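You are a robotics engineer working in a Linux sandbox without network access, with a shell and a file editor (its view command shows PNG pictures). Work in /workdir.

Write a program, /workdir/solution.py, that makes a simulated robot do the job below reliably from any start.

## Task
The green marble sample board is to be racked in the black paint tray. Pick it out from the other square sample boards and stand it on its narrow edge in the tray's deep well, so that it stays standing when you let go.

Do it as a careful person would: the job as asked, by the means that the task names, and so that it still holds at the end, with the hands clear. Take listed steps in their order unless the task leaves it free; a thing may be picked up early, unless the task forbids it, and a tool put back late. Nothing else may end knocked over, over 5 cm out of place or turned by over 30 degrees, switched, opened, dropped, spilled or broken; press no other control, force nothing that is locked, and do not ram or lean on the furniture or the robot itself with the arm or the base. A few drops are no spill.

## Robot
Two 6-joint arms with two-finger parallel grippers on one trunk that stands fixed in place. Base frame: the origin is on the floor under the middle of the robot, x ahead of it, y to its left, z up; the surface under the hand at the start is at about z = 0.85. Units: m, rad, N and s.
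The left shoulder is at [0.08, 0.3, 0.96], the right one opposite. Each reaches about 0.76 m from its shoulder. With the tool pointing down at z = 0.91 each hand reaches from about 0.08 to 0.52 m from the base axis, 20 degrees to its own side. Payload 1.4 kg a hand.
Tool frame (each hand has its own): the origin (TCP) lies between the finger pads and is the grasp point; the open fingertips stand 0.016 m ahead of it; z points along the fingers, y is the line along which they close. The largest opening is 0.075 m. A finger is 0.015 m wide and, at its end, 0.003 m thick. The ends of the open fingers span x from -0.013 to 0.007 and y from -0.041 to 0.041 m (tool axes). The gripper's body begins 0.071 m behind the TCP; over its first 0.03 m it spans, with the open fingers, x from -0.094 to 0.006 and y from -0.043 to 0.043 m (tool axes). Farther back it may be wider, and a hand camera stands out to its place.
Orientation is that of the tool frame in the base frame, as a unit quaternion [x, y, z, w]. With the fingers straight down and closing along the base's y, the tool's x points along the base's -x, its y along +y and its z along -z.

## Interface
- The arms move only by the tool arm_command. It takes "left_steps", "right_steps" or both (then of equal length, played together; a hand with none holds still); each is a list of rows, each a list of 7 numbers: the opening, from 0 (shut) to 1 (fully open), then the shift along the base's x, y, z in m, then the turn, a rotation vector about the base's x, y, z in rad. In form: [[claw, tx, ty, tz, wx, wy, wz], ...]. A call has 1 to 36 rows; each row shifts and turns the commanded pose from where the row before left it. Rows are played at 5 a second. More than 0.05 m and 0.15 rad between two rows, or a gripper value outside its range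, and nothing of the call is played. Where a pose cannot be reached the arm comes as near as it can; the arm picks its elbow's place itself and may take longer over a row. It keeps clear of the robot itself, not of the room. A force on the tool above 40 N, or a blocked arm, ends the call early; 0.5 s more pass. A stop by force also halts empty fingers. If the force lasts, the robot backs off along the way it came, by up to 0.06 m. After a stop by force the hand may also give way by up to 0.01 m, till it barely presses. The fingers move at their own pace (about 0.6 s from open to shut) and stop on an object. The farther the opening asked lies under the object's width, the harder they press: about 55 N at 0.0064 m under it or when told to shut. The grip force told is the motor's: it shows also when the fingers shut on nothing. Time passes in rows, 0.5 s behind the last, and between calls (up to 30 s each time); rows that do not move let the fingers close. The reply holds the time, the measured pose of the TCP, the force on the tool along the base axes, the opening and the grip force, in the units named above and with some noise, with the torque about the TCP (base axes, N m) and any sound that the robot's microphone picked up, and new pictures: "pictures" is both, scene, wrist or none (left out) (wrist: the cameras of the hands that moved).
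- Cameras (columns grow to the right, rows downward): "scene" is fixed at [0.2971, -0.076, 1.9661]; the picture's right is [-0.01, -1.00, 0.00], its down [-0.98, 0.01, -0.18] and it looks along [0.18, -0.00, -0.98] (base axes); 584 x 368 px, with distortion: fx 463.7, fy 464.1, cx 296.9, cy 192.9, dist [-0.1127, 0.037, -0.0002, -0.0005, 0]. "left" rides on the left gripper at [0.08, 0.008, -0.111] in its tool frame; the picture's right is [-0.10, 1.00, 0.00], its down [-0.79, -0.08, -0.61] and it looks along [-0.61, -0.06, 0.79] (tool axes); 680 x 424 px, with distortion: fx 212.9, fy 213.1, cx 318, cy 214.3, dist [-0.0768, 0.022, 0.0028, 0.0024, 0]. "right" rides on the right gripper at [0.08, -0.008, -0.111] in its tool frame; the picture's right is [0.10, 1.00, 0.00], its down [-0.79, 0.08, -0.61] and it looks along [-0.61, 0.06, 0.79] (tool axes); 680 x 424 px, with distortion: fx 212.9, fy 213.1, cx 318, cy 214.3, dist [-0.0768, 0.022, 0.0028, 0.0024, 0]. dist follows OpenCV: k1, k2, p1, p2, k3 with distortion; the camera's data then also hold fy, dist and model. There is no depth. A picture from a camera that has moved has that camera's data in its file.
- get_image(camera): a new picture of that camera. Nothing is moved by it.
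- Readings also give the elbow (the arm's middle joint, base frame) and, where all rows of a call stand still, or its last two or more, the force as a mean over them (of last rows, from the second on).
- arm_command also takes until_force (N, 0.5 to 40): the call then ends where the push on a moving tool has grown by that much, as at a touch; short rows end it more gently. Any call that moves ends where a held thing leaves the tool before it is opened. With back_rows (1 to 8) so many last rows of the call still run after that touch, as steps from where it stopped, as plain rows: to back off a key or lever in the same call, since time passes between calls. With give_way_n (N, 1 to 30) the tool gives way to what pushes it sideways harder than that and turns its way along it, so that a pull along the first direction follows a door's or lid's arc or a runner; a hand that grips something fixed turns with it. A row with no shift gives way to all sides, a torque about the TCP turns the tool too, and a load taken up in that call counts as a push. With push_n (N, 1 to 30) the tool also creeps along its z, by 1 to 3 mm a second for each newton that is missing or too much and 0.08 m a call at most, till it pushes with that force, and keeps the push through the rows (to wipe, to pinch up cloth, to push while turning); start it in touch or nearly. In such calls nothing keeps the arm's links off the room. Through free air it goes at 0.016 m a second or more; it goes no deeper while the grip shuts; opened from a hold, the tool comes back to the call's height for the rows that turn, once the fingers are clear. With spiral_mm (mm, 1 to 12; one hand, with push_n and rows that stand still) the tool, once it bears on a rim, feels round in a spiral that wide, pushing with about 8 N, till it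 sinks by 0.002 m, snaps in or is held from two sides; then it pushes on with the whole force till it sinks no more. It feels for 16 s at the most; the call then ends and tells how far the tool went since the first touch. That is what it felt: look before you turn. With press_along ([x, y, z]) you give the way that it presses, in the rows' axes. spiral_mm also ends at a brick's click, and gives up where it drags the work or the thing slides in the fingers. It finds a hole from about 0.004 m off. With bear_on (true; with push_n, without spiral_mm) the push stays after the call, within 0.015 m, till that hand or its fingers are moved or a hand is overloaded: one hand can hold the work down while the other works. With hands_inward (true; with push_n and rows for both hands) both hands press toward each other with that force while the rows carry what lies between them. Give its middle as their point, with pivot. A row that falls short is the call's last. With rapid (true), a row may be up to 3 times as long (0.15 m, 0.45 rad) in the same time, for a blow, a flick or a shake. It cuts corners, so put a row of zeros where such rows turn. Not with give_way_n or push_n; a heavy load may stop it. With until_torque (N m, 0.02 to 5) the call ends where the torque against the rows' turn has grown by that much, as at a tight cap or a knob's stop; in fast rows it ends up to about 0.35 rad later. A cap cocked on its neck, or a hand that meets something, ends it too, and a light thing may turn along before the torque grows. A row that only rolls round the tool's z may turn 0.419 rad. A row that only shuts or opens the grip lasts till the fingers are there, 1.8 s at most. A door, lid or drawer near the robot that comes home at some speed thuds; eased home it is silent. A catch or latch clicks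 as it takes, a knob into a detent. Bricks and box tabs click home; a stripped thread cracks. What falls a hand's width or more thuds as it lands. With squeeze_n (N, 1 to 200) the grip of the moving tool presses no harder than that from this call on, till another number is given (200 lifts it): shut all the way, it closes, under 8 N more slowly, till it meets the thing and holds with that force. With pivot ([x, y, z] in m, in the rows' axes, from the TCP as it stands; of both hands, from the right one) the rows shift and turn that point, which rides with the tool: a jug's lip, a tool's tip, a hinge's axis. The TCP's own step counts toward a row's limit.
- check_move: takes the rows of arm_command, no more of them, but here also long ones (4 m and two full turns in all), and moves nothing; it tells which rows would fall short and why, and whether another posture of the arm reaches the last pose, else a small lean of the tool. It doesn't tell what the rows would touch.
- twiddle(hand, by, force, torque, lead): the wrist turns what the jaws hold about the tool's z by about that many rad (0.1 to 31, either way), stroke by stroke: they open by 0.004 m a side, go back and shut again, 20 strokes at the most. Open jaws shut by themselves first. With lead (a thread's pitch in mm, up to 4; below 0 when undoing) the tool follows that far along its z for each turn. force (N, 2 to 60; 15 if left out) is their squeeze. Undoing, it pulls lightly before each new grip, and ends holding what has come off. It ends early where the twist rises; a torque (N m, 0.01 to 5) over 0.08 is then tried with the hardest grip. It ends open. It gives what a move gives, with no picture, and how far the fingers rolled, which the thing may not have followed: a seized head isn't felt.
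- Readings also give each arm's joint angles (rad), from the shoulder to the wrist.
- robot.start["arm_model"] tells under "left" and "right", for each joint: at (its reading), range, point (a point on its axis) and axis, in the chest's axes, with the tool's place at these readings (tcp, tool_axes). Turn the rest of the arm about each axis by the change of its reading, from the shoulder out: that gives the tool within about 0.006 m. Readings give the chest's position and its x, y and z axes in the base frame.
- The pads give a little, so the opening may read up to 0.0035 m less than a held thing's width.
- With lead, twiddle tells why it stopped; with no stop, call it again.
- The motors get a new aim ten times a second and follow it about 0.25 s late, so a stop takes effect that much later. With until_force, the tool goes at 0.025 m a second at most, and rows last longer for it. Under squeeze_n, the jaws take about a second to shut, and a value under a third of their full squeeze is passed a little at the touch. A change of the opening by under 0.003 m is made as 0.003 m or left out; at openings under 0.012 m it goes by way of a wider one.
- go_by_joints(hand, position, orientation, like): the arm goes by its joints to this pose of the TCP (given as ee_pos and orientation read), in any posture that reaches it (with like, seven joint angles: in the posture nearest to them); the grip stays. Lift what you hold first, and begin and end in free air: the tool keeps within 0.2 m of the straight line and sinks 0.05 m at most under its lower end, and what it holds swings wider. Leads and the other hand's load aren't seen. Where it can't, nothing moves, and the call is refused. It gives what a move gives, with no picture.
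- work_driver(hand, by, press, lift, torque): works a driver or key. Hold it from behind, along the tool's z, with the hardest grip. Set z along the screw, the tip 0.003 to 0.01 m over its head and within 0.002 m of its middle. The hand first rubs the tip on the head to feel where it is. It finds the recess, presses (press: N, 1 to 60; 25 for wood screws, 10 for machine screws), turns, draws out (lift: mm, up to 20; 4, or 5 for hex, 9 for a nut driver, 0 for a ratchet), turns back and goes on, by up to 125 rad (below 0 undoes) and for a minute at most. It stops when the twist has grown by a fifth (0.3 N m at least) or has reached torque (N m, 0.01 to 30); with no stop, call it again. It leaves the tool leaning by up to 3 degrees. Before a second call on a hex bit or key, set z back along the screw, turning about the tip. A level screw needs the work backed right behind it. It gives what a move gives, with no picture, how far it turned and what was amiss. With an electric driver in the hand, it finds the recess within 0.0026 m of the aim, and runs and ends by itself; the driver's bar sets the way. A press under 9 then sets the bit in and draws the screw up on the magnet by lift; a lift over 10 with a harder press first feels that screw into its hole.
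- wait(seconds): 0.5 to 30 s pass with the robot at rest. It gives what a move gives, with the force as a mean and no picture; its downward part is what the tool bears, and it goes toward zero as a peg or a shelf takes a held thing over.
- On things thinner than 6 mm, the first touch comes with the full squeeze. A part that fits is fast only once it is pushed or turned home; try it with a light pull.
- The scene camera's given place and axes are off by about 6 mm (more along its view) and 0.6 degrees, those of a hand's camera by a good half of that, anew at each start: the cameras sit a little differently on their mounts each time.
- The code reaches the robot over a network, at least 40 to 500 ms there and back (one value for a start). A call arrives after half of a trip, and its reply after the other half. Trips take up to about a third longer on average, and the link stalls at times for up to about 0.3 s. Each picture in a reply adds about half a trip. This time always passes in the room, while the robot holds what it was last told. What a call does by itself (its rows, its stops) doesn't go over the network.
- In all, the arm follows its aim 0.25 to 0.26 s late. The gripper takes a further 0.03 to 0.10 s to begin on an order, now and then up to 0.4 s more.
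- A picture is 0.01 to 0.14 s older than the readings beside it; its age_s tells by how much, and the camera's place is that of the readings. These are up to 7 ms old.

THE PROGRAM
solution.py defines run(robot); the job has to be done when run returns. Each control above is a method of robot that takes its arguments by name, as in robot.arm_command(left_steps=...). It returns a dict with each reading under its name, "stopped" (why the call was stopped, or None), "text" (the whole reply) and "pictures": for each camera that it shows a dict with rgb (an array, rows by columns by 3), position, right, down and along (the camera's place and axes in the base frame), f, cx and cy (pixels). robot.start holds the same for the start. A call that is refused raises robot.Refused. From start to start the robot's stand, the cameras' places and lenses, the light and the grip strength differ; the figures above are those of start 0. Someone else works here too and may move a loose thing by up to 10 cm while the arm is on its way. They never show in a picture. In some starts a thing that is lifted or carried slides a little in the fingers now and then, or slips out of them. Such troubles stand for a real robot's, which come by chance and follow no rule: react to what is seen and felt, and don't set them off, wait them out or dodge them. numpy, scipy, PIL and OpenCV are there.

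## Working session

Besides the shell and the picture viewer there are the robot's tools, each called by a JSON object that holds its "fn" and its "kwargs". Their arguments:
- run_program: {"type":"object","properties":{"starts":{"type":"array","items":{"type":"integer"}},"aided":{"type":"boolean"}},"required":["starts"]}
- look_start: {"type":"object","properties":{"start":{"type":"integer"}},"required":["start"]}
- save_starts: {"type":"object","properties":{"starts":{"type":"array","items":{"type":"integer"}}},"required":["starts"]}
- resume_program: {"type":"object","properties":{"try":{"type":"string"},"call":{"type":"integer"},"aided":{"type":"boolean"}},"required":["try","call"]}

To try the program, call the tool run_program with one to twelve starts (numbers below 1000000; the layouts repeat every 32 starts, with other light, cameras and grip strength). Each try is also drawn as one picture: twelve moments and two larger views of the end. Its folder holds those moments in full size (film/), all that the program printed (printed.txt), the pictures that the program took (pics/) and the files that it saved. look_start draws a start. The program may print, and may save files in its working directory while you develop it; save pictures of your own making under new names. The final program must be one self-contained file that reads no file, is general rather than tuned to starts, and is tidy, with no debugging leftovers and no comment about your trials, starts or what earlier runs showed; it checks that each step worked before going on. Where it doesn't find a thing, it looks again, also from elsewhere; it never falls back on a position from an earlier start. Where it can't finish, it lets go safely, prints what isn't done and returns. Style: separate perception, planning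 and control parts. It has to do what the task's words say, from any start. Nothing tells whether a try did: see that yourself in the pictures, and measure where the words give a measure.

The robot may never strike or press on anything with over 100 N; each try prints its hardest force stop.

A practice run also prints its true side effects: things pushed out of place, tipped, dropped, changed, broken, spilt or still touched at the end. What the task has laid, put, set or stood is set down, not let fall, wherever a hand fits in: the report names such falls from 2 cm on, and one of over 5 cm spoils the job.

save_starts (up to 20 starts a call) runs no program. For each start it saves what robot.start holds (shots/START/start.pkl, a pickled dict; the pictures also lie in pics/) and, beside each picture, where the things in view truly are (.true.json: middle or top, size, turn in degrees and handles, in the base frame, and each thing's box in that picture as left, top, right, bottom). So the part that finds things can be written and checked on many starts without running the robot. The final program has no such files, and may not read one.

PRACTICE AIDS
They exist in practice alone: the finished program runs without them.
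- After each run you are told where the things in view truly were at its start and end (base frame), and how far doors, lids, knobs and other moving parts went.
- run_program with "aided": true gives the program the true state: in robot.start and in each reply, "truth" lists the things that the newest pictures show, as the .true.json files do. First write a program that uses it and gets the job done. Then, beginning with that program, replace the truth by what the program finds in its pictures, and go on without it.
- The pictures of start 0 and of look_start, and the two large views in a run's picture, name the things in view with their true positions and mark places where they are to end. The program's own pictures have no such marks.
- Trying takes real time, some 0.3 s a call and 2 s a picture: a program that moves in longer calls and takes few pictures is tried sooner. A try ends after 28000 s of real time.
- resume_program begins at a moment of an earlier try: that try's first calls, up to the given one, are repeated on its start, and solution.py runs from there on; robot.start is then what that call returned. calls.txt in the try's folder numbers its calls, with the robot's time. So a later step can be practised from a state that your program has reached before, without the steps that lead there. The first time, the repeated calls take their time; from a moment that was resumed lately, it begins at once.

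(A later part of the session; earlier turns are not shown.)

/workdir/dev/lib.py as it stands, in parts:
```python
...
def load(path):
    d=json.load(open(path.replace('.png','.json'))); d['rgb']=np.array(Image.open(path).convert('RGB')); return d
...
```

```bash
cd /workdir; cat dev/p1_perception.py
```

```text
# ======================================================================================
# Perception
# ======================================================================================

GREEN, BROWN, DARK = range(3)


class View:
    """A picture with its camera model and soft masks of the colours that matter."""

    def __init__(self, picture):
        self.frame = pose_from_axes(picture["position"], picture["right"], picture["down"],
                                    picture["along"])
        self.focal = np.array([picture["f"], picture.get("fy", picture["f"])])
        self.centre = np.array([picture["cx"], picture["cy"]])
        self.distortion = np.asarray(picture.get("dist", np.zeros(5)), float)
        rgb = cv2.GaussianBlur(np.asarray(picture["rgb"], np.float32), (0, 0), 0.6)
        self.rgb = rgb / self._table_colour(rgb)
        red, green, blue = np.moveaxis(cv2.GaussianBlur(self.rgb, (0, 0), 0.6), -1, 0)
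        total = red + green + blue + 0.15
        self.colours = np.dstack([
            ramp((green - red) / total, 0.015, 0.06) * ramp((green - blue) / total, -0.02, 0.005),
            ramp((red - blue) / total, 0.055, 0.11),
            ramp(total, 1.95, 1.35)]).astype(np.float32)
        self.clear = np.ones(total.shape, np.float32)

    @staticmethod
    def _table_colour(rgb):
        """The light grey that fills most of the bright part of the picture."""
        pixels = rgb[::3, ::3].reshape(-1, 3)
        level = pixels.sum(axis=1)
        low, high = np.percentile(level, [82, 97])
        return np.median(pixels[(level >= low) & (level <= high)], axis=0)

    def project(self, points):
        """Pixels of base-frame points; points behind the camera land far outside."""
        local = (points - self.frame[:3, 3]) @ self.frame[:3, :3]
        depth = np.maximum(local[..., 2], 1e-3)
        x, y = np.clip(local[..., 0] / depth, -4, 4), np.clip(local[..., 1] / depth, -4, 4)
        k1, k2, p1, p2, k3 = self.distortion
        r2 = x * x + y * y
        gain = 1 + r2 * (k1 + r2 * (k2 + r2 * k3))
        bent = np.stack([x * gain + 2 * p1 * x * y + p2 * (r2 + 2 * x * x),
                         y * gain + p1 * (r2 + 2 * y * y) + 2 * p2 * x * y], axis=-1)
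        return bent * self.focal + self.centre

    def hide(self, points, margin=3):
        """Leave out of all fits what lies behind the convex hull of these points."""
        hull = cv2.convexHull(np.clip(self.project(points), -2000, 2000).astype(np.int32))
        cv2.fillConvexPoly(self.clear, hull, 0)
        cv2.polylines(self.clear, [hull], True, 0, 2 * margin + 1)

    def hide_gripper(self, tool, opening, margin=3):
        for side in (-1, 1):
            self.hide(place(tool, finger_points(opening, side)), margin)
        self.hide(place(tool, box_corners([0.05, 0.06, 0.035]) + [-0.046, 0, -0.103]), margin)

    def top_view(self, image, height, origin, cells, cell):
        """An image of this camera laid flat on a level plane; rows run along x, columns y."""
        x, y = np.meshgrid(np.arange(cells[0]), np.arange(cells[1]), indexing="ij")
        points = np.stack([origin[0] + x * cell, origin[1] + y * cell, 0 * x + height], axis=-1)
        return look_up(image, self.project(points))


def look_up(image, pixels):
    """Bilinear samples of an image; zero outside it."""
    grid = np.clip(pixels, -9, 9999).reshape(-1, pixels.shape[-2], 2).astype(np.float32)
    values = cv2.remap(image, grid, None, cv2.INTER_LINEAR, borderMode=cv2.BORDER_CONSTANT)
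    return values.reshape(pixels.shape[:-1] + image.shape[2:])


class Outline:
    """Sample points on the edges of a model, each with the colour that lies inside it.

    `alone` is 1 where that colour has to end at the edge and 0 where it may go on."""

    def __init__(self):
        self.points, self.along, self.inward = np.zeros((3, 0, 3))
        self.colour, self.edge = np.zeros((2, 0), int)
        self.alone = np.zeros(0)

    def add(self, start, end, count, inward, colour, alone, name):
        share = (np.arange(count)[:, None] + 0.5) / count
        self.points = np.vstack([self.points, start + share * (end - start)])
        self.along = np.vstack([self.along, np.tile(unit(end - start), (count, 1))])
        self.inward = np.vstack([self.inward, np.tile(inward, (count, 1))])
        self.colour = np.append(self.colour, [colour] * count)
        self.alone = np.append(self.alone, [alone] * count)
        self.edge = np.append(self.edge, [name] * count)

    def in_picture(self, view, frame):
        """Pixels, outward normals, and pixels per metre across each edge."""
        pixels = view.project(place(frame, self.points))
        tangent = unit(view.project(place(frame, self.points + 1e-3 * self.along)) - pixels)
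        inward = view.project(place(frame, self.points + 1e-3 * self.inward)) - pixels
        normal = np.column_stack([tangent[:, 1], -tangent[:, 0]])
        across = (normal * inward).sum(axis=1)
        return pixels, normal * np.where(across > 0, -1, 1)[:, None], np.abs(across) * 1e3


def board_outline(view, frame):
    """The board's edges that this camera can see."""
    eye = place(inverse(frame), view.frame[None, :3, 3])[0]
    scale = view.focal[0] / length(eye)

    def breadth(axis, side):
        facing = (side * eye[axis] - BOARD_HALF[axis]) / length(eye)
        return facing * scale * (2 * HALF_SIDE if axis == 2 else THICKNESS)

    outline = Outline()
    axes = np.eye(3)
    faces = list(itertools.product(range(3), (-1, 1)))
    for name, (first, second) in enumerate(itertools.combinations(faces, 2)):
        if first[0] == second[0]:
            continue
        if second == (2, 1) and breadth(*second) > 12:
            face, other, colour, alone = second, first, GREEN, 1
        else:
            face, other = (first, second) if breadth(*first) >= breadth(*second) else (second, first)
            if breadth(*face) < 3:
                continue
            colour = GREEN if face == (2, 1) else BROWN
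            alone = 1 if other == (2, 1) else 0.4 if breadth(*other) < 3 else 0
        middle = (axes[face[0]] * face[1] + axes[other[0]] * other[1]) * BOARD_HALF
        axis = 3 - face[0] - other[0]
        reach = axes[axis] * (BOARD_HALF[axis] - 0.003)
        outline.add(middle - reach, middle + reach, 6 if axis == 2 else 24,
                    -other[1] * axes[other[0]], colour, alone, name)
    return outline


def tray_outline(view, frame):
    """The straight parts of the tray's silhouette: on each side its rim or its foot."""
    eye = place(inverse(frame), view.frame[None, :3, 3])[0]
    profile = np.array([[-0.002, TRAY_HEIGHT], [0, TRAY_HEIGHT - 0.003], [0, TRAY_HEIGHT - 0.006],
                        [-0.018, 0]])
    outline = Outline()
    axes = np.eye(3)
    for name, (axis, side) in enumerate(itertools.product(range(2), (-1, 1))):
        out = TRAY_HALF[axis] + profile[:, 0]
        widest = np.argmax(np.arctan2(out - side * eye[axis], eye[2] - profile[:, 1]))
        middle = side * out[widest] * axes[axis] + profile[widest, 1] * UP
        reach = axes[1 - axis] * (TRAY_HALF[1 - axis] - 0.03)
        outline.add(middle - reach, middle + reach, 36, -side * axes[axis], DARK, 1, name)
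    return outline


def search_pose(view, model, frame, spread):
    """Annealed random search for the pose at which the model's colours fit best.

    spread holds the expected error as shifts and turns along the model's own axes."""
    random = np.random.default_rng(0)
    spread = np.asarray(spread, float)
    mean, covariance = np.zeros(6), np.diag(spread ** 2)
    for blur in (4.0, 3.0, 2.5, 2.0, 1.5, 1.2):
        current = frame @ pose(mean[:3], mean[3:])
        outline = model(view, current)
        if not len(outline.points):
            break
        _, _, scale = outline.in_picture(view, current)
        step = np.minimum(1.3 * blur / np.maximum(scale, 1), 0.03)[:, None] * outline.inward
        colours = cv2.GaussianBlur(view.colours * view.clear[..., None], (0, 0), blur * 0.7)
        offsets = random.multivariate_normal(mean, covariance, 900)
        frames = frame @ pose(offsets[:, :3], offsets[:, 3:])
        index = np.arange(len(outline.points))
        inside, outside = (
            look_up(colours, view.project(place(frames, points)))[:, index, outline.colour]
            for points in (outline.points + step, outline.points - step))
        score = np.maximum(inside - outline.alone * outside, 0).mean(axis=1)
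        score -= 0.004 * ((offsets / spread) ** 2).sum(axis=1)
        best = offsets[np.argsort(-score)[:40]]
        mean, covariance = best.mean(axis=0), 1.5 * np.cov(best.T) + np.diag((0.05 * spread) ** 2)
    return frame @ pose(mean[:3], mean[3:])


def match_edges(view, outline, frame, reach):
    """For each sample, the nearest fitting edge in the picture and how sure it is."""
    pixels, normal, _ = outline.in_picture(view, frame)
    steps = np.arange(-reach - 3, reach + 3.1, 0.5)
    lines = pixels[:, None] + steps[:, None] * normal[:, None]
    sideways = (normal[:, ::-1] * [1, -1])[:, None]
    profile = sum(look_up(view.rgb, lines + side * sideways) for side in (-1, 0, 1)) / 3
    index = np.arange(len(pixels))
    colour = look_up(view.colours, lines)[index, :, outline.colour]
    clear = look_up(view.clear, lines)
    clear = np.minimum(clear[:, :-10], clear[:, 10:]) > 0.99
    contrast = length(profile[:, 6:-4] - profile[:, 4:-6])
    gate = colour[:, :-10] - outline.alone[:, None] * colour[:, 10:]
    steps = steps[5:-5]
    peaks = np.zeros(contrast.shape, bool)
    peaks[:, 1:-1] = (contrast[:, 1:-1] >= contrast[:, :-2]) & (contrast[:, 1:-1] > contrast[:, 2:])
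    strength = peaks * clear * np.maximum(gate, 0) * contrast / (contrast + 0.04)
    best = np.argmax(strength * np.exp(-0.5 * (steps / reach) ** 2), axis=1).clip(1, len(steps) - 2)
    before, at, after = (contrast[index, best + k] for k in (-1, 0, 1))
    offset = steps[best] + 0.25 * np.clip((after - before) / (2 * at - before - after + 1e-9), -1, 1)
    in_view = clear[:, len(steps) // 2]
    return pixels + offset[:, None] * normal, normal, ramp(strength[index, best], 0.1, 0.4), in_view


class Fit:
    """A fitted pose, with the share and the number of samples that found their edge."""

    def __init__(self, frame, edge, found, in_view):
        self.frame = frame
        self.count = int(found.sum())
        self.share = self.count / max(int(in_view.sum()), self.count, 1)
        self.edges = sum(found[edge == name].mean() >= 0.25 for name in set(edge))


def refine_pose(view, model, start, prior, spread):
    """Pull the model's edges onto those of the picture, held loosely to a prior pose."""
    frame = start
    spread = np.asarray(spread, float)
    nudges = pose(1e-4 * np.eye(6)[:, :3], 1e-4 * np.eye(6)[:, 3:])
    for reach in (7, 5, 4, 3, 2, 2):
        outline = model(view, frame)
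        if not len(outline.points):
            return Fit(frame, *np.zeros((3, 0), bool))
        targets, normal, sureness, in_view = match_edges(view, outline, frame, reach)
        for _ in range(3):
            pixels = view.project(place(frame, outline.points))
            miss = ((targets - pixels) * normal).sum(axis=1)
            moved = view.project(place(frame @ nudges, outline.points)) - pixels
            slopes = (moved * normal).sum(axis=2).T / 1e-4
            weight = sureness / (1 + (miss / (0.3 * reach)) ** 2) ** 2
            back = np.concatenate(difference(np.eye(4), inverse(frame) @ prior))
            step = np.linalg.solve((slopes.T * weight) @ slopes + np.diag(spread ** -2),
                                   slopes.T @ (weight * miss) + back / spread ** 2)
            frame = frame @ pose(step[:3], step[3:])
    return Fit(frame, outline.edge, (sureness > 0.4) & (np.abs(miss) < 1.2), in_view)


def fit_pose(view, model, guess, spread):
    """The better of two fits: one begun at the guess and one after a wide search."""
    starts = (guess, search_pose(view, model, guess, spread))
    return max((refine_pose(view, model, start, guess, spread) for start in starts),
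               key=lambda fit: fit.count)


def rectangle_kernel(half, yaw, cell, weight_at):
    """A top-view filter whose weights depend on the signed distance from a rectangle."""
    size = int((length(half) + 0.02) / cell)
    x, y = np.mgrid[-size:size + 1, -size:size + 1] * cell
    local = np.stack([x * np.cos(yaw) + y * np.sin(yaw), y * np.cos(yaw) - x * np.sin(yaw)], -1)
    return weight_at(box_distance(local, half)).astype(np.float32)


def find_patch(view, colour, half, height, fill):
    """Level pose of the rectangle of a colour that stands out best on the bench."""
    origin, cells, cell = np.array([0.15, -0.7]), (200, 350), 0.004
    top = view.top_view(view.colours[..., colour] * view.clear, height, origin, cells, cell)

    def weight_at(distance):
        inside, rim, around = distance < 0, np.abs(distance + 0.005) < 0.005, np.abs(distance - 0.008) < 0.006
        return fill * inside / inside.sum() + rim / rim.sum() - around / around.sum()

    best = (-np.inf, None)
    span = np.pi / 2 if half[0] == half[1] else np.pi
    for yaw in np.arange(-span / 2, span / 2, np.radians(4.5)):
        score = cv2.filter2D(top, -1, rectangle_kernel(half, yaw, cell, weight_at),
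                             borderType=cv2.BORDER_CONSTANT)
        at = np.unravel_index(np.argmax(score), score.shape)
        if score[at] > best[0]:
            best = (score[at], pose([*(origin + cell * np.array(at)), height], yaw * UP))
    return best[1]


LEVEL = np.array([0.008, 0.008, 1e-4, 1e-3, 1e-3, 0.06])


def find_tray(view):
    """The tray as the overhead camera sees it, or None."""
    guess = shifted(find_patch(view, DARK, TRAY_HALF, TABLE_Z + TRAY_HEIGHT, 0.3), -TRAY_HEIGHT * UP)
    fit = refine_pose(view, tray_outline, guess, guess, LEVEL + 0.01 * np.eye(6)[2])
    if fit.share < 0.45 or fit.edges < 3:
        return None
    turned = fit.frame @ pose(turn=np.pi * UP)
    return max((fit.frame, turned), key=lambda frame: step_darkness(view, frame))


def step_darkness(view, tray):
    """How much darker than the floors on both sides the step from ramp to well appears."""
    across = np.arange(-0.004, 0.066, 0.002)
    points = np.array([[[x, y, 0.02] for y in across] for x in np.linspace(-0.1, 0.1, 21)])
    level = np.median(look_up(view.rgb, view.project(place(tray, points))).mean(axis=-1), axis=0)
    return min(level[:6].mean(), level[-6:].mean()) - np.sort(level[8:-8])[:6].mean()


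def find_board(view, height):
    """The green board lying face up with its middle at this height, or None."""
    guess = find_patch(view, GREEN, BOARD_HALF[:2], height + THICKNESS / 2, 0.6)
    guess = shifted(guess, -THICKNESS / 2 * UP)
    fit = refine_pose(view, board_outline, guess, guess, LEVEL)
    return fit.frame if colour_share(view, fit.frame, GREEN) > 0.25 and fit.edges >= 2 else None


def colour_share(view, board, colour):
    """The part of the board's marble face that shows a colour."""
    grid = np.linspace(-0.065, 0.065, 14)
    points = np.array([[x, y, THICKNESS / 2] for x in grid for y in grid])
    return look_up(view.colours, view.project(place(board, points)))[:, colour].mean()


class Supports:
    """The two layers of boards under the green one, found in its frame.

    Rays from the hand's camera are cast through two squares, which are moved until their
    sides cover just the brown that shows below the green board."""

    def __init__(self):
        self.squares = np.zeros((2, 3))
        self.crossings = np.zeros((2, 4, 0, 2), np.float32)
        self.brown, self.light = np.zeros((2, 0))

    @property
    def frames(self):
        return [pose([x, y, -THICKNESS * (layer + 1)], yaw * UP)
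                for layer, (x, y, yaw) in enumerate(self.squares)]

    def add_view(self, view, board):
        eye = place(inverse(board), view.frame[None, :3, 3])[0]
        grid = np.arange(-0.16, 0.16, 0.004)
        points = np.array([[x, y, -1.5 * THICKNESS] for x in grid for y in grid])
        heights = THICKNESS * (0.5 - np.arange(3)[:, None] - np.linspace(0, 1, 4))[..., None, None]
        crossings = (eye + (points - eye) * (heights - eye[2]) / (points[:, 2:] - eye[2]))[..., :2]
        pixels = view.project(place(board, points))
        seen = (look_up(view.clear, pixels) > 0.99) & ~self._hits(crossings[0], np.zeros((1, 3)))[1][0]
        brightness = look_up(view.rgb, pixels).mean(axis=1)
        self.crossings = np.concatenate([self.crossings, crossings[1:, :, seen].astype(np.float32)], axis=2)
        self.brown = np.append(self.brown, look_up(view.colours, pixels)[seen, BROWN])
        self.light = np.append(self.light, ramp(brightness[seen], 0.4, 0.6))
        self._fit()

    @staticmethod
    def _hits(crossings, squares):
        """Which rays meet the top of each square, and which meet it at all."""
        x, y, yaw = squares.T.astype(np.float32)[..., None, None]
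        x, y = crossings[..., 0] - x, crossings[..., 1] - y
        inside = np.maximum(np.abs(x * np.cos(yaw) + y * np.sin(yaw)),
                            np.abs(y * np.cos(yaw) - x * np.sin(yaw))) < HALF_SIDE
        return inside[:, 0], inside.any(axis=1)

    def _agreement(self, upper, lower):
        tops = (-np.maximum(self.brown, 0.3 * (1 - self.light)),
                0.7 * self.brown - self.light * (1 - self.brown))
        total, free = 0, True
        for crossings, squares, on_top in zip(self.crossings, (upper, lower), tops):
            top, met = self._hits(crossings, squares)
            total = total + (free & top) @ on_top + (free & met & ~top) @ (2 * self.brown - 1)
            free = free & ~met
        return total

    def _fit(self):
        random = np.random.default_rng(0)
        results = []
        for first, squares in enumerate((self.squares.copy(), np.zeros((2, 3)))):
            for turn, shrink in enumerate(np.repeat([1, 1, 0.4, 0.2, 0.1, 0.05, 0.03], 2)):
                layer = (first + turn) % 2
                tried = squares[layer] + random.normal(size=(200, 3)) * [0.04, 0.04, 0.4] * shrink
                tried[0] = squares[layer]
                tried[:, :2] = tried[:, :2].clip(-0.07, 0.07)
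                score = self._agreement(*[tried if k == layer else squares[k:k + 1] for k in range(2)])
                squares[layer] = tried[np.argmax(score)]
            results.append((score.max(), squares))
        self.squares = max(results, key=lambda result: result[0])[1]
```

```bash
cd /workdir; cat dev/lib.py dev/kin.py dev/base.py; cat dev/t_sup.py; cat dev/mont.py
```

```text
import os,json,pickle,time,glob
from PIL import Image
_d=os.path.dirname(os.path.abspath(__file__))
for _f in sorted(glob.glob(_d+'/p[0-9]_*.py')): exec(compile(open(_f).read(),_f,'exec'))
np.set_printoptions(precision=3,suppress=True,linewidth=170)
def load(path):
    d=json.load(open(path.replace('.png','.json'))); d['rgb']=np.array(Image.open(path).convert('RGB')); return d
def yaw_of(T): return np.degrees(np.arctan2(T[1,0],T[0,0]))
def overlay(view,rgb,items,sc=2):
    im=cv2.resize(rgb,None,fx=sc,fy=sc,interpolation=cv2.INTER_CUBIC)
    m=cv2.resize(view.clear,None,fx=sc,fy=sc)<0.5
    im[m]=(im[m]*0.8+np.array([0,0,50])).astype(np.uint8)
    for model,T,col in items:
        if T is None: continue
        for u in view.project(place(T,model(view,T).points)):
            if abs(u).max()<3000: cv2.circle(im,tuple(np.round(((u+0.5)*sc-0.5)*16).astype(int).tolist()),16,col,-1,cv2.LINE_AA,4)
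    return im
def grid(ims,cols,path):
    h=max(i.shape[0] for i in ims);w=max(i.shape[1] for i in ims)
    W=np.zeros((h*((len(ims)+cols-1)//cols),w*cols,3),np.uint8)
    for j,i in enumerate(ims): W[(j//cols)*h:(j//cols)*h+i.shape[0],(j%cols)*w:(j%cols)*w+i.shape[1]]=i
    Image.fromarray(W).save(path)
_st=pickle.load(open(_d+'/../shots/0/start.pkl','rb'))
_p=_st['pictures']['right']
CAM=inverse(pose(_st['right_ee_pos'],Rotation.from_quat(_st['right_orientation']).as_rotvec()))@pose_from_axes(_p['position'],_p['right'],_p['down'],_p['along'])
import numpy as np, pickle
from scipy.spatial.transform import Rotation as Rot
def skew(a): return np.array([[0,-a[2],a[1]],[a[2],0,-a[0]],[-a[1],a[0],0]])
def rotv(a,t):
    K=skew(a); return np.eye(3)+np.sin(t)*K+(1-np.cos(t))*K@K
class Arm:
    def __init__(s,start,side):
        m=start['arm_model'][side]
        s.idx=[i for i in range(7) if np.linalg.norm(m['axis'][i])>0.5]
        c=np.array(start['chest position'])
        s.at=np.array(m['at'])[s.idx]; s.rng=np.array(m['range'])[s.idx]
        s.pt=np.array(m['point'])[s.idx]+c; ax=np.array(m['axis'])[s.idx]; s.ax=ax/np.linalg.norm(ax,axis=1)[:,None]
        s.tcp=np.array(m['tcp'])+c; s.R0=Rot.from_matrix(np.array(m['tool_axes']).T).as_matrix()
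    def fk(s,q):
        R=np.eye(3);t=np.zeros(3);P=[];A=[]
        for i in range(6):
            P.append(R@s.pt[i]+t);A.append(R@s.ax[i])
            Ri=rotv(s.ax[i],q[i]-s.at[i]); t=t+R@(s.pt[i]-Ri@s.pt[i]); R=R@Ri
        return R@s.tcp+t,R@s.R0,np.array(P),np.array(A)
    def ik(s,p,R,q=None,it=60):
        q=(s.at if q is None else q).copy()
        for _ in range(it):
            pp,RR,P,A=s.fk(q)
            e=np.r_[p-pp,0.2*Rot.from_matrix(R@RR.T).as_rotvec()]
            if np.linalg.norm(e)<1e-4: break
            J=np.r_[np.cross(A,pp-P).T,0.2*A.T]
            d=J.T@np.linalg.solve(J@J.T+1e-4*np.eye(6),e)
            d*=min(1,0.4/np.abs(d).max())
            q=np.clip(q+d,s.rng[:,0],s.rng[:,1])
        return q,np.linalg.norm(e)
    def margin(s,q): return np.minimum(q-s.rng[:,0],s.rng[:,1]-q)
def frame(z,y):
    z=np.array(z,float);z/=np.linalg.norm(z);y=np.array(y,float);y-=z*(y@z);y/=np.linalg.norm(y)
    return np.c_[np.cross(y,z),y,z]
import numpy as np, pickle
from scipy.spatial.transform import Rotation as Rot
def skew(a): return np.array([[0,-a[2],a[1]],[a[2],0,-a[0]],[-a[1],a[0],0]])
def rotv(a,t):
    K=skew(a); return np.eye(3)+np.sin(t)*K+(1-np.cos(t))*K@K
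class Arm:
    def __init__(s,start,side):
        m=start['arm_model'][side]
        s.idx=[i for i in range(7) if np.linalg.norm(m['axis'][i])>0.5]
        c=np.array(start['chest position'])
        s.at=np.array(m['at'])[s.idx]; s.rng=np.array(m['range'])[s.idx]
        s.pt=np.array(m['point'])[s.idx]+c; ax=np.array(m['axis'])[s.idx]; s.ax=ax/np.linalg.norm(ax,axis=1)[:,None]
        s.tcp=np.array(m['tcp'])+c; s.R0=Rot.from_matrix(np.array(m['tool_axes']).T).as_matrix()
    def fk(s,q):
        R=np.eye(3);t=np.zeros(3);P=[];A=[]
        for i in range(6):
            P.append(R@s.pt[i]+t);A.append(R@s.ax[i])
            Ri=rotv(s.ax[i],q[i]-s.at[i]); t=t+R@(s.pt[i]-Ri@s.pt[i]); R=R@Ri
        return R@s.tcp+t,R@s.R0,np.array(P),np.array(A)
    def ik(s,p,R,q=None,it=60):
        q=(s.at if q is None else q).copy()
        for _ in range(it):
            pp,RR,P,A=s.fk(q)
            e=np.r_[p-pp,0.2*Rot.from_matrix(R@RR.T).as_rotvec()]
            if np.linalg.norm(e)<1e-4: break
            J=np.r_[np.cross(A,pp-P).T,0.2*A.T]
            d=J.T@np.linalg.solve(J@J.T+1e-4*np.eye(6),e)
            d*=min(1,0.4/np.abs(d).max())
            q=np.clip(q+d,s.rng[:,0],s.rng[:,1])
        return q,np.linalg.norm(e)
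    def margin(s,q): return np.minimum(q-s.rng[:,0],s.rng[:,1]-q)
def frame(z,y):
    z=np.array(z,float);z/=np.linalg.norm(z);y=np.array(y,float);y-=z*(y@z);y/=np.linalg.norm(y)
    return np.c_[np.cross(y,z),y,z]
np.set_printoptions(precision=4,suppress=True,linewidth=170)
class H:
    def __init__(s,robot,side):
        s.robot=robot;s.side=side;s.arm=Arm(robot.start,side);s.r=robot.start
        s.cp,s.cR=s.pose();s.claw=1.0
    def pose(s): return np.array(s.r[s.side+'_ee_pos']),Rot.from_quat(s.r[s.side+'_orientation']).as_matrix()
    def q(s): return np.array(s.r[s.side+'_joint angles'])[s.arm.idx]
    def log(s,tag):
        p,R=s.pose()
        print(tag,'t',s.r['time'],'p',p,'dp',(p-s.cp)*1000,'dR',np.degrees(Rot.from_matrix(R@s.cR.T).as_rotvec()).round(1),'F',s.r[s.side+'_wrist_force'],'T',s.r[s.side+'_wrist_torque'],'w',s.r[s.side+'_gripper_width'],s.r[s.side+'_grip_force'],s.r['stopped'])
    def move(s,p,R=None,claw=None,step=0.03,turn=0.12,hold=0,tag='',**kw):
        R=s.cR if R is None else R
        if claw is not None: s.claw=claw
        d=np.array(p)-s.cp; w=Rot.from_matrix(R@s.cR.T).as_rotvec()
        n=int(max(1,np.ceil(np.linalg.norm(d)/step),np.ceil(np.linalg.norm(w)/turn)))
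        rows=[[s.claw,*map(float,d/n),*map(float,w/n)]]*n+[[s.claw,0,0,0,0,0,0]]*hold
        s.r=s.robot.arm_command(**{s.side+'_steps':rows},**kw)
        s.cp=np.array(p);s.cR=R;s.log(tag)
        return s.r
    def joints(s,p,R,tag=''):
        q,e=s.arm.ik(p,R,s.q()); like=np.zeros(7);like[s.arm.idx]=q
        s.r=s.robot.go_by_joints(hand=s.side,position=list(map(float,p)),orientation=list(map(float,Rot.from_matrix(R).as_quat())),like=list(map(float,like)))
        s.cp=np.array(p);s.cR=R;s.log(tag)
def truth(r,name):
    t=r['truth']; t=t['things'] if isinstance(t,dict) else t
    for x in t:
        if name in x['name']: return x
from lib import *
import re
ims=[]
CAM=pose_from_axes([0.08,-0.008,-0.111],[0.10,1,0],[-0.79,0.08,-0.61],[-0.61,0.06,0.79])
for s in [0,2,4,5,6,7,8,9,10,11,12]:
    run=f'../runs/006_start{s}'
    g=np.array(json.loads(re.search(r'T green (\[.*?\])',open(run+'/printed.txt').read()).group(1)))
    fs=sorted(glob.glob(run+'/pics/*right.png'))[1:3]
    T=pose(g+[0.01,-0.01,0])
    for k,f in enumerate(fs):
        d=load(f);v=View(d);t0=time.time()
        v.hide_gripper(v.frame@inverse(CAM),[0.075,0.053][k])
        T=fit_pose(v,board_outline,T,[.015,.015,.012,.06,.06,.06]).frame
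        t0=time.time();sup=find_supports(v,T)
        if s in (4,5,6,11) and k==0:
            ims.append(overlay(v,d['rgb'],[(board_outline,T@sup[0],(255,0,0)),(board_outline,T@sup[1],(0,255,255))])[60:660,420:920])
            ims.append(cv2.resize((v.colours*255).astype(np.uint8),None,fx=2,fy=2)[60:660,420:920][...,[1,0,2]])
print(time.time()-t0)
grid([cv2.resize(i,None,fx=0.7,fy=0.7,interpolation=cv2.INTER_AREA) for i in ims[:8]],4,'../pics/a.png')
import sys
from PIL import Image
out=sys.argv[1];cols=int(sys.argv[2]);sc=float(sys.argv[3]);fs=sys.argv[4:]
ims=[Image.open(f).convert('RGB') for f in fs]
w=max(i.width for i in ims);h=max(i.height for i in ims)
W=Image.new('RGB',(w*cols,h*((len(ims)+cols-1)//cols)))
for j,im in enumerate(ims): W.paste(im,((j%cols)*w,(j//cols)*h))
W=W.resize((int(W.width*sc),int(W.height*sc)),Image.LANCZOS)
W.save(out)
```

```bash
cd /workdir; ls runs/006_start4 runs/006_start4/*; cat runs/006_start4/calls.txt | cut -c1-200; python3 -c "
import pickle,numpy as np
s=pickle.load(open('shots/0/start.pkl','rb'))
print(s['arm_model']['right']); print([k for k in s])
"; cat shots/0/pics/000_scene.true.json | head -c 2500
```

```text
runs/006_start4/calls.txt
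runs/006_start4/film.png
runs/006_start4/printed.txt
runs/006_start4/solution.py

runs/006_start4:
calls.txt
film
film.png
pics
printed.txt
solution.py

runs/006_start4/film:
00_0s.png
01_5s.png
02_5s.png
03_9s.png
04_9s.png
05_14s.png
06_14s.png
07_18s.png
08_18s.png
09_22s.png
10_22s.png
11_23s.png

runs/006_start4/pics:
000_left.json
000_left.png
000_right.json
000_right.png
000_scene.json
000_scene.png
003_scene.json
003_scene.png
005_right.json
005_right.png
005_scene.json
005_scene.png
006_right.json
006_right.png
007_right.json
007_right.png
008_right.json
008_right.png
010_right.json
010_right.png
011_right.json
011_right.png
011_scene.json
011_scene.png
012_right.json
012_right.png
013_right.json
013_right.png
013_scene.json
013_scene.png
1 1.5 s arm_command
2 3.2 s arm_command
3 5.4 s arm_command
4 7.5 s go_by_joints
5 8.7 s arm_command
6 10.8 s arm_command
7 12.3 s arm_command
8 13.9 s arm_command
9 16.3 s arm_command
10 18.4 s arm_command
11 20.7 s arm_command
12 22.0 s arm_command
{'at': [0.00506, 0.46618, 0.0, 1.62682, 1.04423, 1.57865, -0.00419], 'range': [[-2.58309, 3.01942], [-1.53589, 2.05949], [0.0, 0.0], [0.03491, 3.05433], [-1.53589, 1.53589], [0.03491, 3.10669], [-2.05949, 2.05949]], 'point': [[0.06, -0.3, -0.0409], [0.08, -0.2999, 0.0], [0.08, -0.2999, 0.0], [0.1987, -0.2993, 0.2358], [0.4409, -0.298, 0.1656], [0.4808, -0.2979, 0.0918], [0.4414, -0.2983, 0.0563]], 'axis': [[0.0, 0.0, 1.0], [-0.0051, 1.0, 0.0], [0.0, 0.0, 0.0], [-0.0051, 1.0, 0.0], [-0.0051, 1.0, 0.0], [-1.0, -0.0051, -0.0044], [0.0044, -0.0078, -1.0]], 'slides': [False, False, False, False, False, False, False], 'tcp': [0.398, -0.2998, -0.0748], 'tool_axes': [[-0.9999, -0.0093, -0.0043], [-0.0093, 0.9999, -0.0078], [0.0044, -0.0078, -1.0]]}
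['stopped', 'text', 'time', 'left_ee_pos', 'left_orientation', 'left_wrist_force', 'left_wrist_torque', 'left_gripper_width', 'left_grip_force', 'left_joint angles', 'left_elbow', 'right_ee_pos', 'right_orientation', 'right_wrist_force', 'right_wrist_torque', 'right_gripper_width', 'right_grip_force', 'right_joint angles', 'right_elbow', 'chest position', 'chest axes', 'pictures', 'arm_model']
{"time_s": 0.0, "things": [{"name": "green marble sample", "centre": [0.51, 0.1, 0.895], "size": [0.15, 0.15, 0.018], "yaw": -90.0, "tilt": 0, "foot_top_z": [0.886, 0.904], "box": [190, 155, 255, 219]}, {"name": "paint tray", "centre": [0.6, -0.3, 0.882], "size": [0.34, 0.28, 0.065], "yaw": -90.0, "tilt": 0, "foot_top_z": [0.85, 0.915], "box": [320, 89, 466, 205]}, {"name": "white marble sample", "centre": [0.54, 0.1, 0.877], "size": [0.15, 0.15, 0.018], "yaw": -75.0, "tilt": 0, "foot_top_z": [0.868, 0.886], "box": [188, 138, 263, 200]}, {"name": "black marble sample", "centre": [0.55, 0.1, 0.859], "size": [0.15, 0.15, 0.018], "yaw": -90.0, "tilt": 0, "foot_top_z": [0.85, 0.868], "box": [195, 142, 257, 204]}, {"name": "long stirring stick", "centre": [0.77, 0.4, 0.854], "size": [0.531, 0.024, 0.009], "yaw": -90.0, "tilt": 0, "foot_top_z": [0.85, 0.859], "box": [16, 86, 215, 100]}, {"name": "rough sample board", "centre": [0.68, 0.59, 0.859], "size": [0.15, 0.15, 0.018], "yaw": -90.0, "tilt": 0, "foot_top_z": [0.85, 0.868], "box": [8, 98, 72, 156]}]}
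```

View /workdir/start0/pics/000_scene.png

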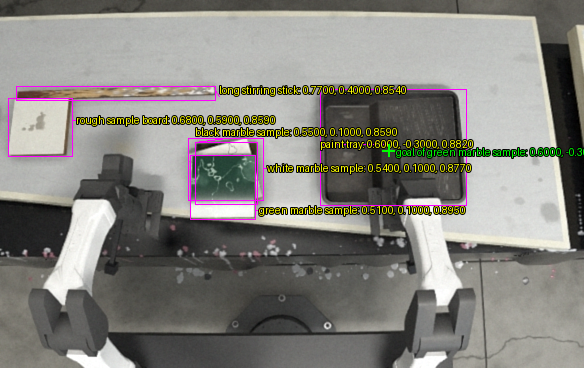

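```bash
cd /workdir; sed -n '/^def truth/,$p' runs/006_start4/solution.py; cat runs/006_start4/printed.txt | cut -c1-260
```

```text
def truth(r,name):
    t=r['truth']; t=t['things'] if isinstance(t,dict) else t
    for x in t:
        if name in x['name']: return x
last={}
def tl(h):
    for n in ('green','white','black m','tray','stick','rough'):
        x=truth(h.r,n)
        if x:
            v=(x['centre'],x['yaw'],x['tilt'],x['foot_top_z'])
            if last.get(n)!=v: print('    T',n,*v)
            last[n]=v
_log=H.log
def log(s,tag): _log(s,tag); tl(s)
H.log=log
def settle(R,p,Rt,n=2,tag='',**kw):
    for i in range(n):
        pp,RR=R.pose()
        R.move(R.cp+(p-pp),Rt@RR.T@R.cR,tag=tag,**(kw if i==n-1 else {}))
def run(robot):
    R=H(robot,'right');L=H(robot,'left')
    tl(R)
    R.move(R.cp+[-0.02,0,0.10],tag='up')
    L.move(L.cp+[-0.02,0,0.10],tag='Lup')
    L.move(np.array([0.28,0.42,0.99]),tag='Lside',pictures='scene')
    g=np.array(last['green'][0])
    ps=np.radians(22 if g[0]+g[1]>0.58 else 12);d=np.array([np.cos(ps),np.sin(ps),0])
    grasp=g+[-0.075+0.015,-0.045,0]
    Rg=frame(d,[0,0,-1])
    d2=d*np.cos(0.4)+np.array([0,0,-np.sin(0.4)])
    R.joints(grasp-0.05*d+[0,0,0.09],frame(d2,[0,0,-1]),tag='look')
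    R.move(R.cp,tag='still',pictures='both')
    g=np.array(last['green'][0]); grasp=g+[-0.075+0.015,-0.045,0]
    R.move(grasp-0.05*d+[0,0,0.05],Rg,claw=0.7,tag='look2',pictures='wrist')
    R.move(grasp-0.05*d+[0,0,-0.006],Rg,claw=0.7,tag='pre',pictures='wrist')
    if np.linalg.norm(g-last['green'][0])>0.005: print('moved late');return
    R.move(grasp+[0,0,-0.008],step=0.01,tag='in',pictures='wrist')
    R.move(R.cp,claw=0,hold=3,tag='shut',pictures='wrist')
    R.move(R.cp+[0,0,0.06],step=0.015,tag='lift',pictures='both')
    R.move(R.cp+[0,0,0.08],step=0.02,tag='lift2',pictures='wrist')
    if R.r['right_gripper_width']<0.01: print('lost');R.move(R.cp,tag='x',pictures='both');return
    tr=np.array(last['tray'][0])
    w=tr+[-0.02,0.095,0];w[2]=0.855+0.075
    dz=np.array([np.sin(ps),0,-np.cos(ps)])
    Rp=frame(dz,[0,1,0])
    p=w+[-0.045,0,0.06]
    a=np.radians(40); Rm=frame([np.sin(a),0,-np.cos(a)],[0,1,0])
    R.move(p+[0,0,0.11],Rm,tag='over',pictures='both',turn=0.1)
    if R.r['stopped'] or R.r['right_gripper_width']<0.01: print('lost');R.r=robot.wait(seconds=1);R.move(R.cp,tag='x',pictures='both');return
    tr=np.array(last['tray'][0])
    w=tr+[-0.02,0.095,0];w[2]=0.855+0.075;p=w+[-0.045,0,0.06]
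    R.move(p+[0,0,0.11],Rm,tag='over2')
    R.move(p+[0,0,0.04],Rp,step=0.015,tag='above',pictures='both')
    for i in range(6):
        gap=last['green'][3][0]-0.854
        if gap<0.001: break
        R.move(R.cp-[0,0,min(0.02,gap+0.004)],step=0.005,tag='down',pictures='wrist')
    for c in (0.28,0.33,0.4,0.5,0.7,1):
        R.move(R.cp,claw=c,tag='open',pictures='wrist' if c in (1,) else 'none')
    R.move(R.cp-0.06*dz,tag='back',step=0.015,pictures='both')
    T green [0.46, 0.1, 0.895] -90.0 0 [0.886, 0.904]
    T white [0.49, 0.1, 0.877] -75.0 0 [0.868, 0.886]
    T black m [0.5, 0.1, 0.859] -90.0 0 [0.85, 0.868]
    T tray [0.55, -0.3, 0.882] -90.0 0 [0.85, 0.915]
    T stick [0.72, 0.4, 0.854] -90.0 0 [0.85, 0.859]
    T rough [0.63, 0.59, 0.859] -90.0 0 [0.85, 0.868]
up t 1.5 p [ 0.2834 -0.3001  0.9801] dp [-0.1 -0.3 -4.2] dR [-0.   0.7 -0. ] F [-0.4, 0.8, -2.1] T [-0.02, -0.08, 0.0] w 0.075 0.2 None
Lup t 3.2 p [0.3779 0.2993 0.9808] dp [ 0.3 -0.7 -4.1] dR [ 0.   0.9 -0.1] F [-0.6, 0.4, -2.8] T [0.02, -0.08, -0.04] w 0.075 0.1 None
Lside t 5.4 p [0.2813 0.4212 0.9895] dp [ 1.3  1.2 -0.5] dR [0.2 0.6 0.1] F [5.0, 0.5, 1.4] T [0.05, -0.01, 0.06] w 0.075 0.0 None
look t 7.5 p [0.3513 0.046  0.9896] dp [0.2074 1.3956 4.6   ] dR [1.1 0.2 0.1] F [-0.6, 0.8, 2.7] T [-0.03, 0.08, 0.04] w 0.075 0.1 None
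still t 8.7 p [0.3508 0.0466 0.9894] dp [-0.2926  1.9956  4.4   ] dR [1.2 0.3 0.2] F [0.7, -0.8, 2.0] T [0.01, 0.06, 0.02] w 0.075 0.1 None
look2 t 10.8 p [0.3518 0.046  0.9492] dp [0.7074 1.3956 4.2   ] dR [ 0.5 -0.1  0.3] F [1.0, 0.4, 4.1] T [-0.03, 0.06, 0.06] w 0.0529 0.0 None
pre t 12.3 p [0.351  0.044  0.9069] dp [-0.0926 -0.6044 17.9   ] dR [-0.1  0.1  0.2] F [0.0, -2.4, 1.9] T [0.0, 0.05, -0.01] w 0.0529 0.1 None
in t 13.9 p [0.3565 0.0475 0.9082] dp [-43.5  -7.5  21.2] dR [ 0.5 -0.1  0.1] F [-2.0, -1.1, 1.7] T [0.03, -0.03, -0.02] w 0.0529 0.0 None
shut t 16.3 p [0.3566 0.0472 0.9065] dp [-43.4  -7.8  19.5] dR [ 0.3 -0.1  0.1] F [-1.2, -1.8, 1.5] T [0.04, 0.01, -0.03] w 0.0 45.2 None
lift t 18.4 p [0.3578 0.047  0.9609] dp [-42.2  -8.   13.9] dR [-0.3  0.1  0.1] F [-0.2, 1.5, -5.0] T [0.04, -0.04, -0.01] w 0.0 44.8 None
lift2 t 20.7 p [0.3582 0.0456 1.0383] dp [-41.8  -9.4  11.3] dR [-0.8  0.3  0.1] F [1.2, 1.8, -3.2] T [0.08, -0.04, -0.02] w 0.0 45.3 None
lost
x t 22.0 p [0.3586 0.0453 1.0381] dp [-41.4  -9.7  11.1] dR [-0.9  0.4  0.1] F [-0.5, 0.4, -3.5] T [0.05, -0.04, -0.03] w 0.0 45.1 None
```

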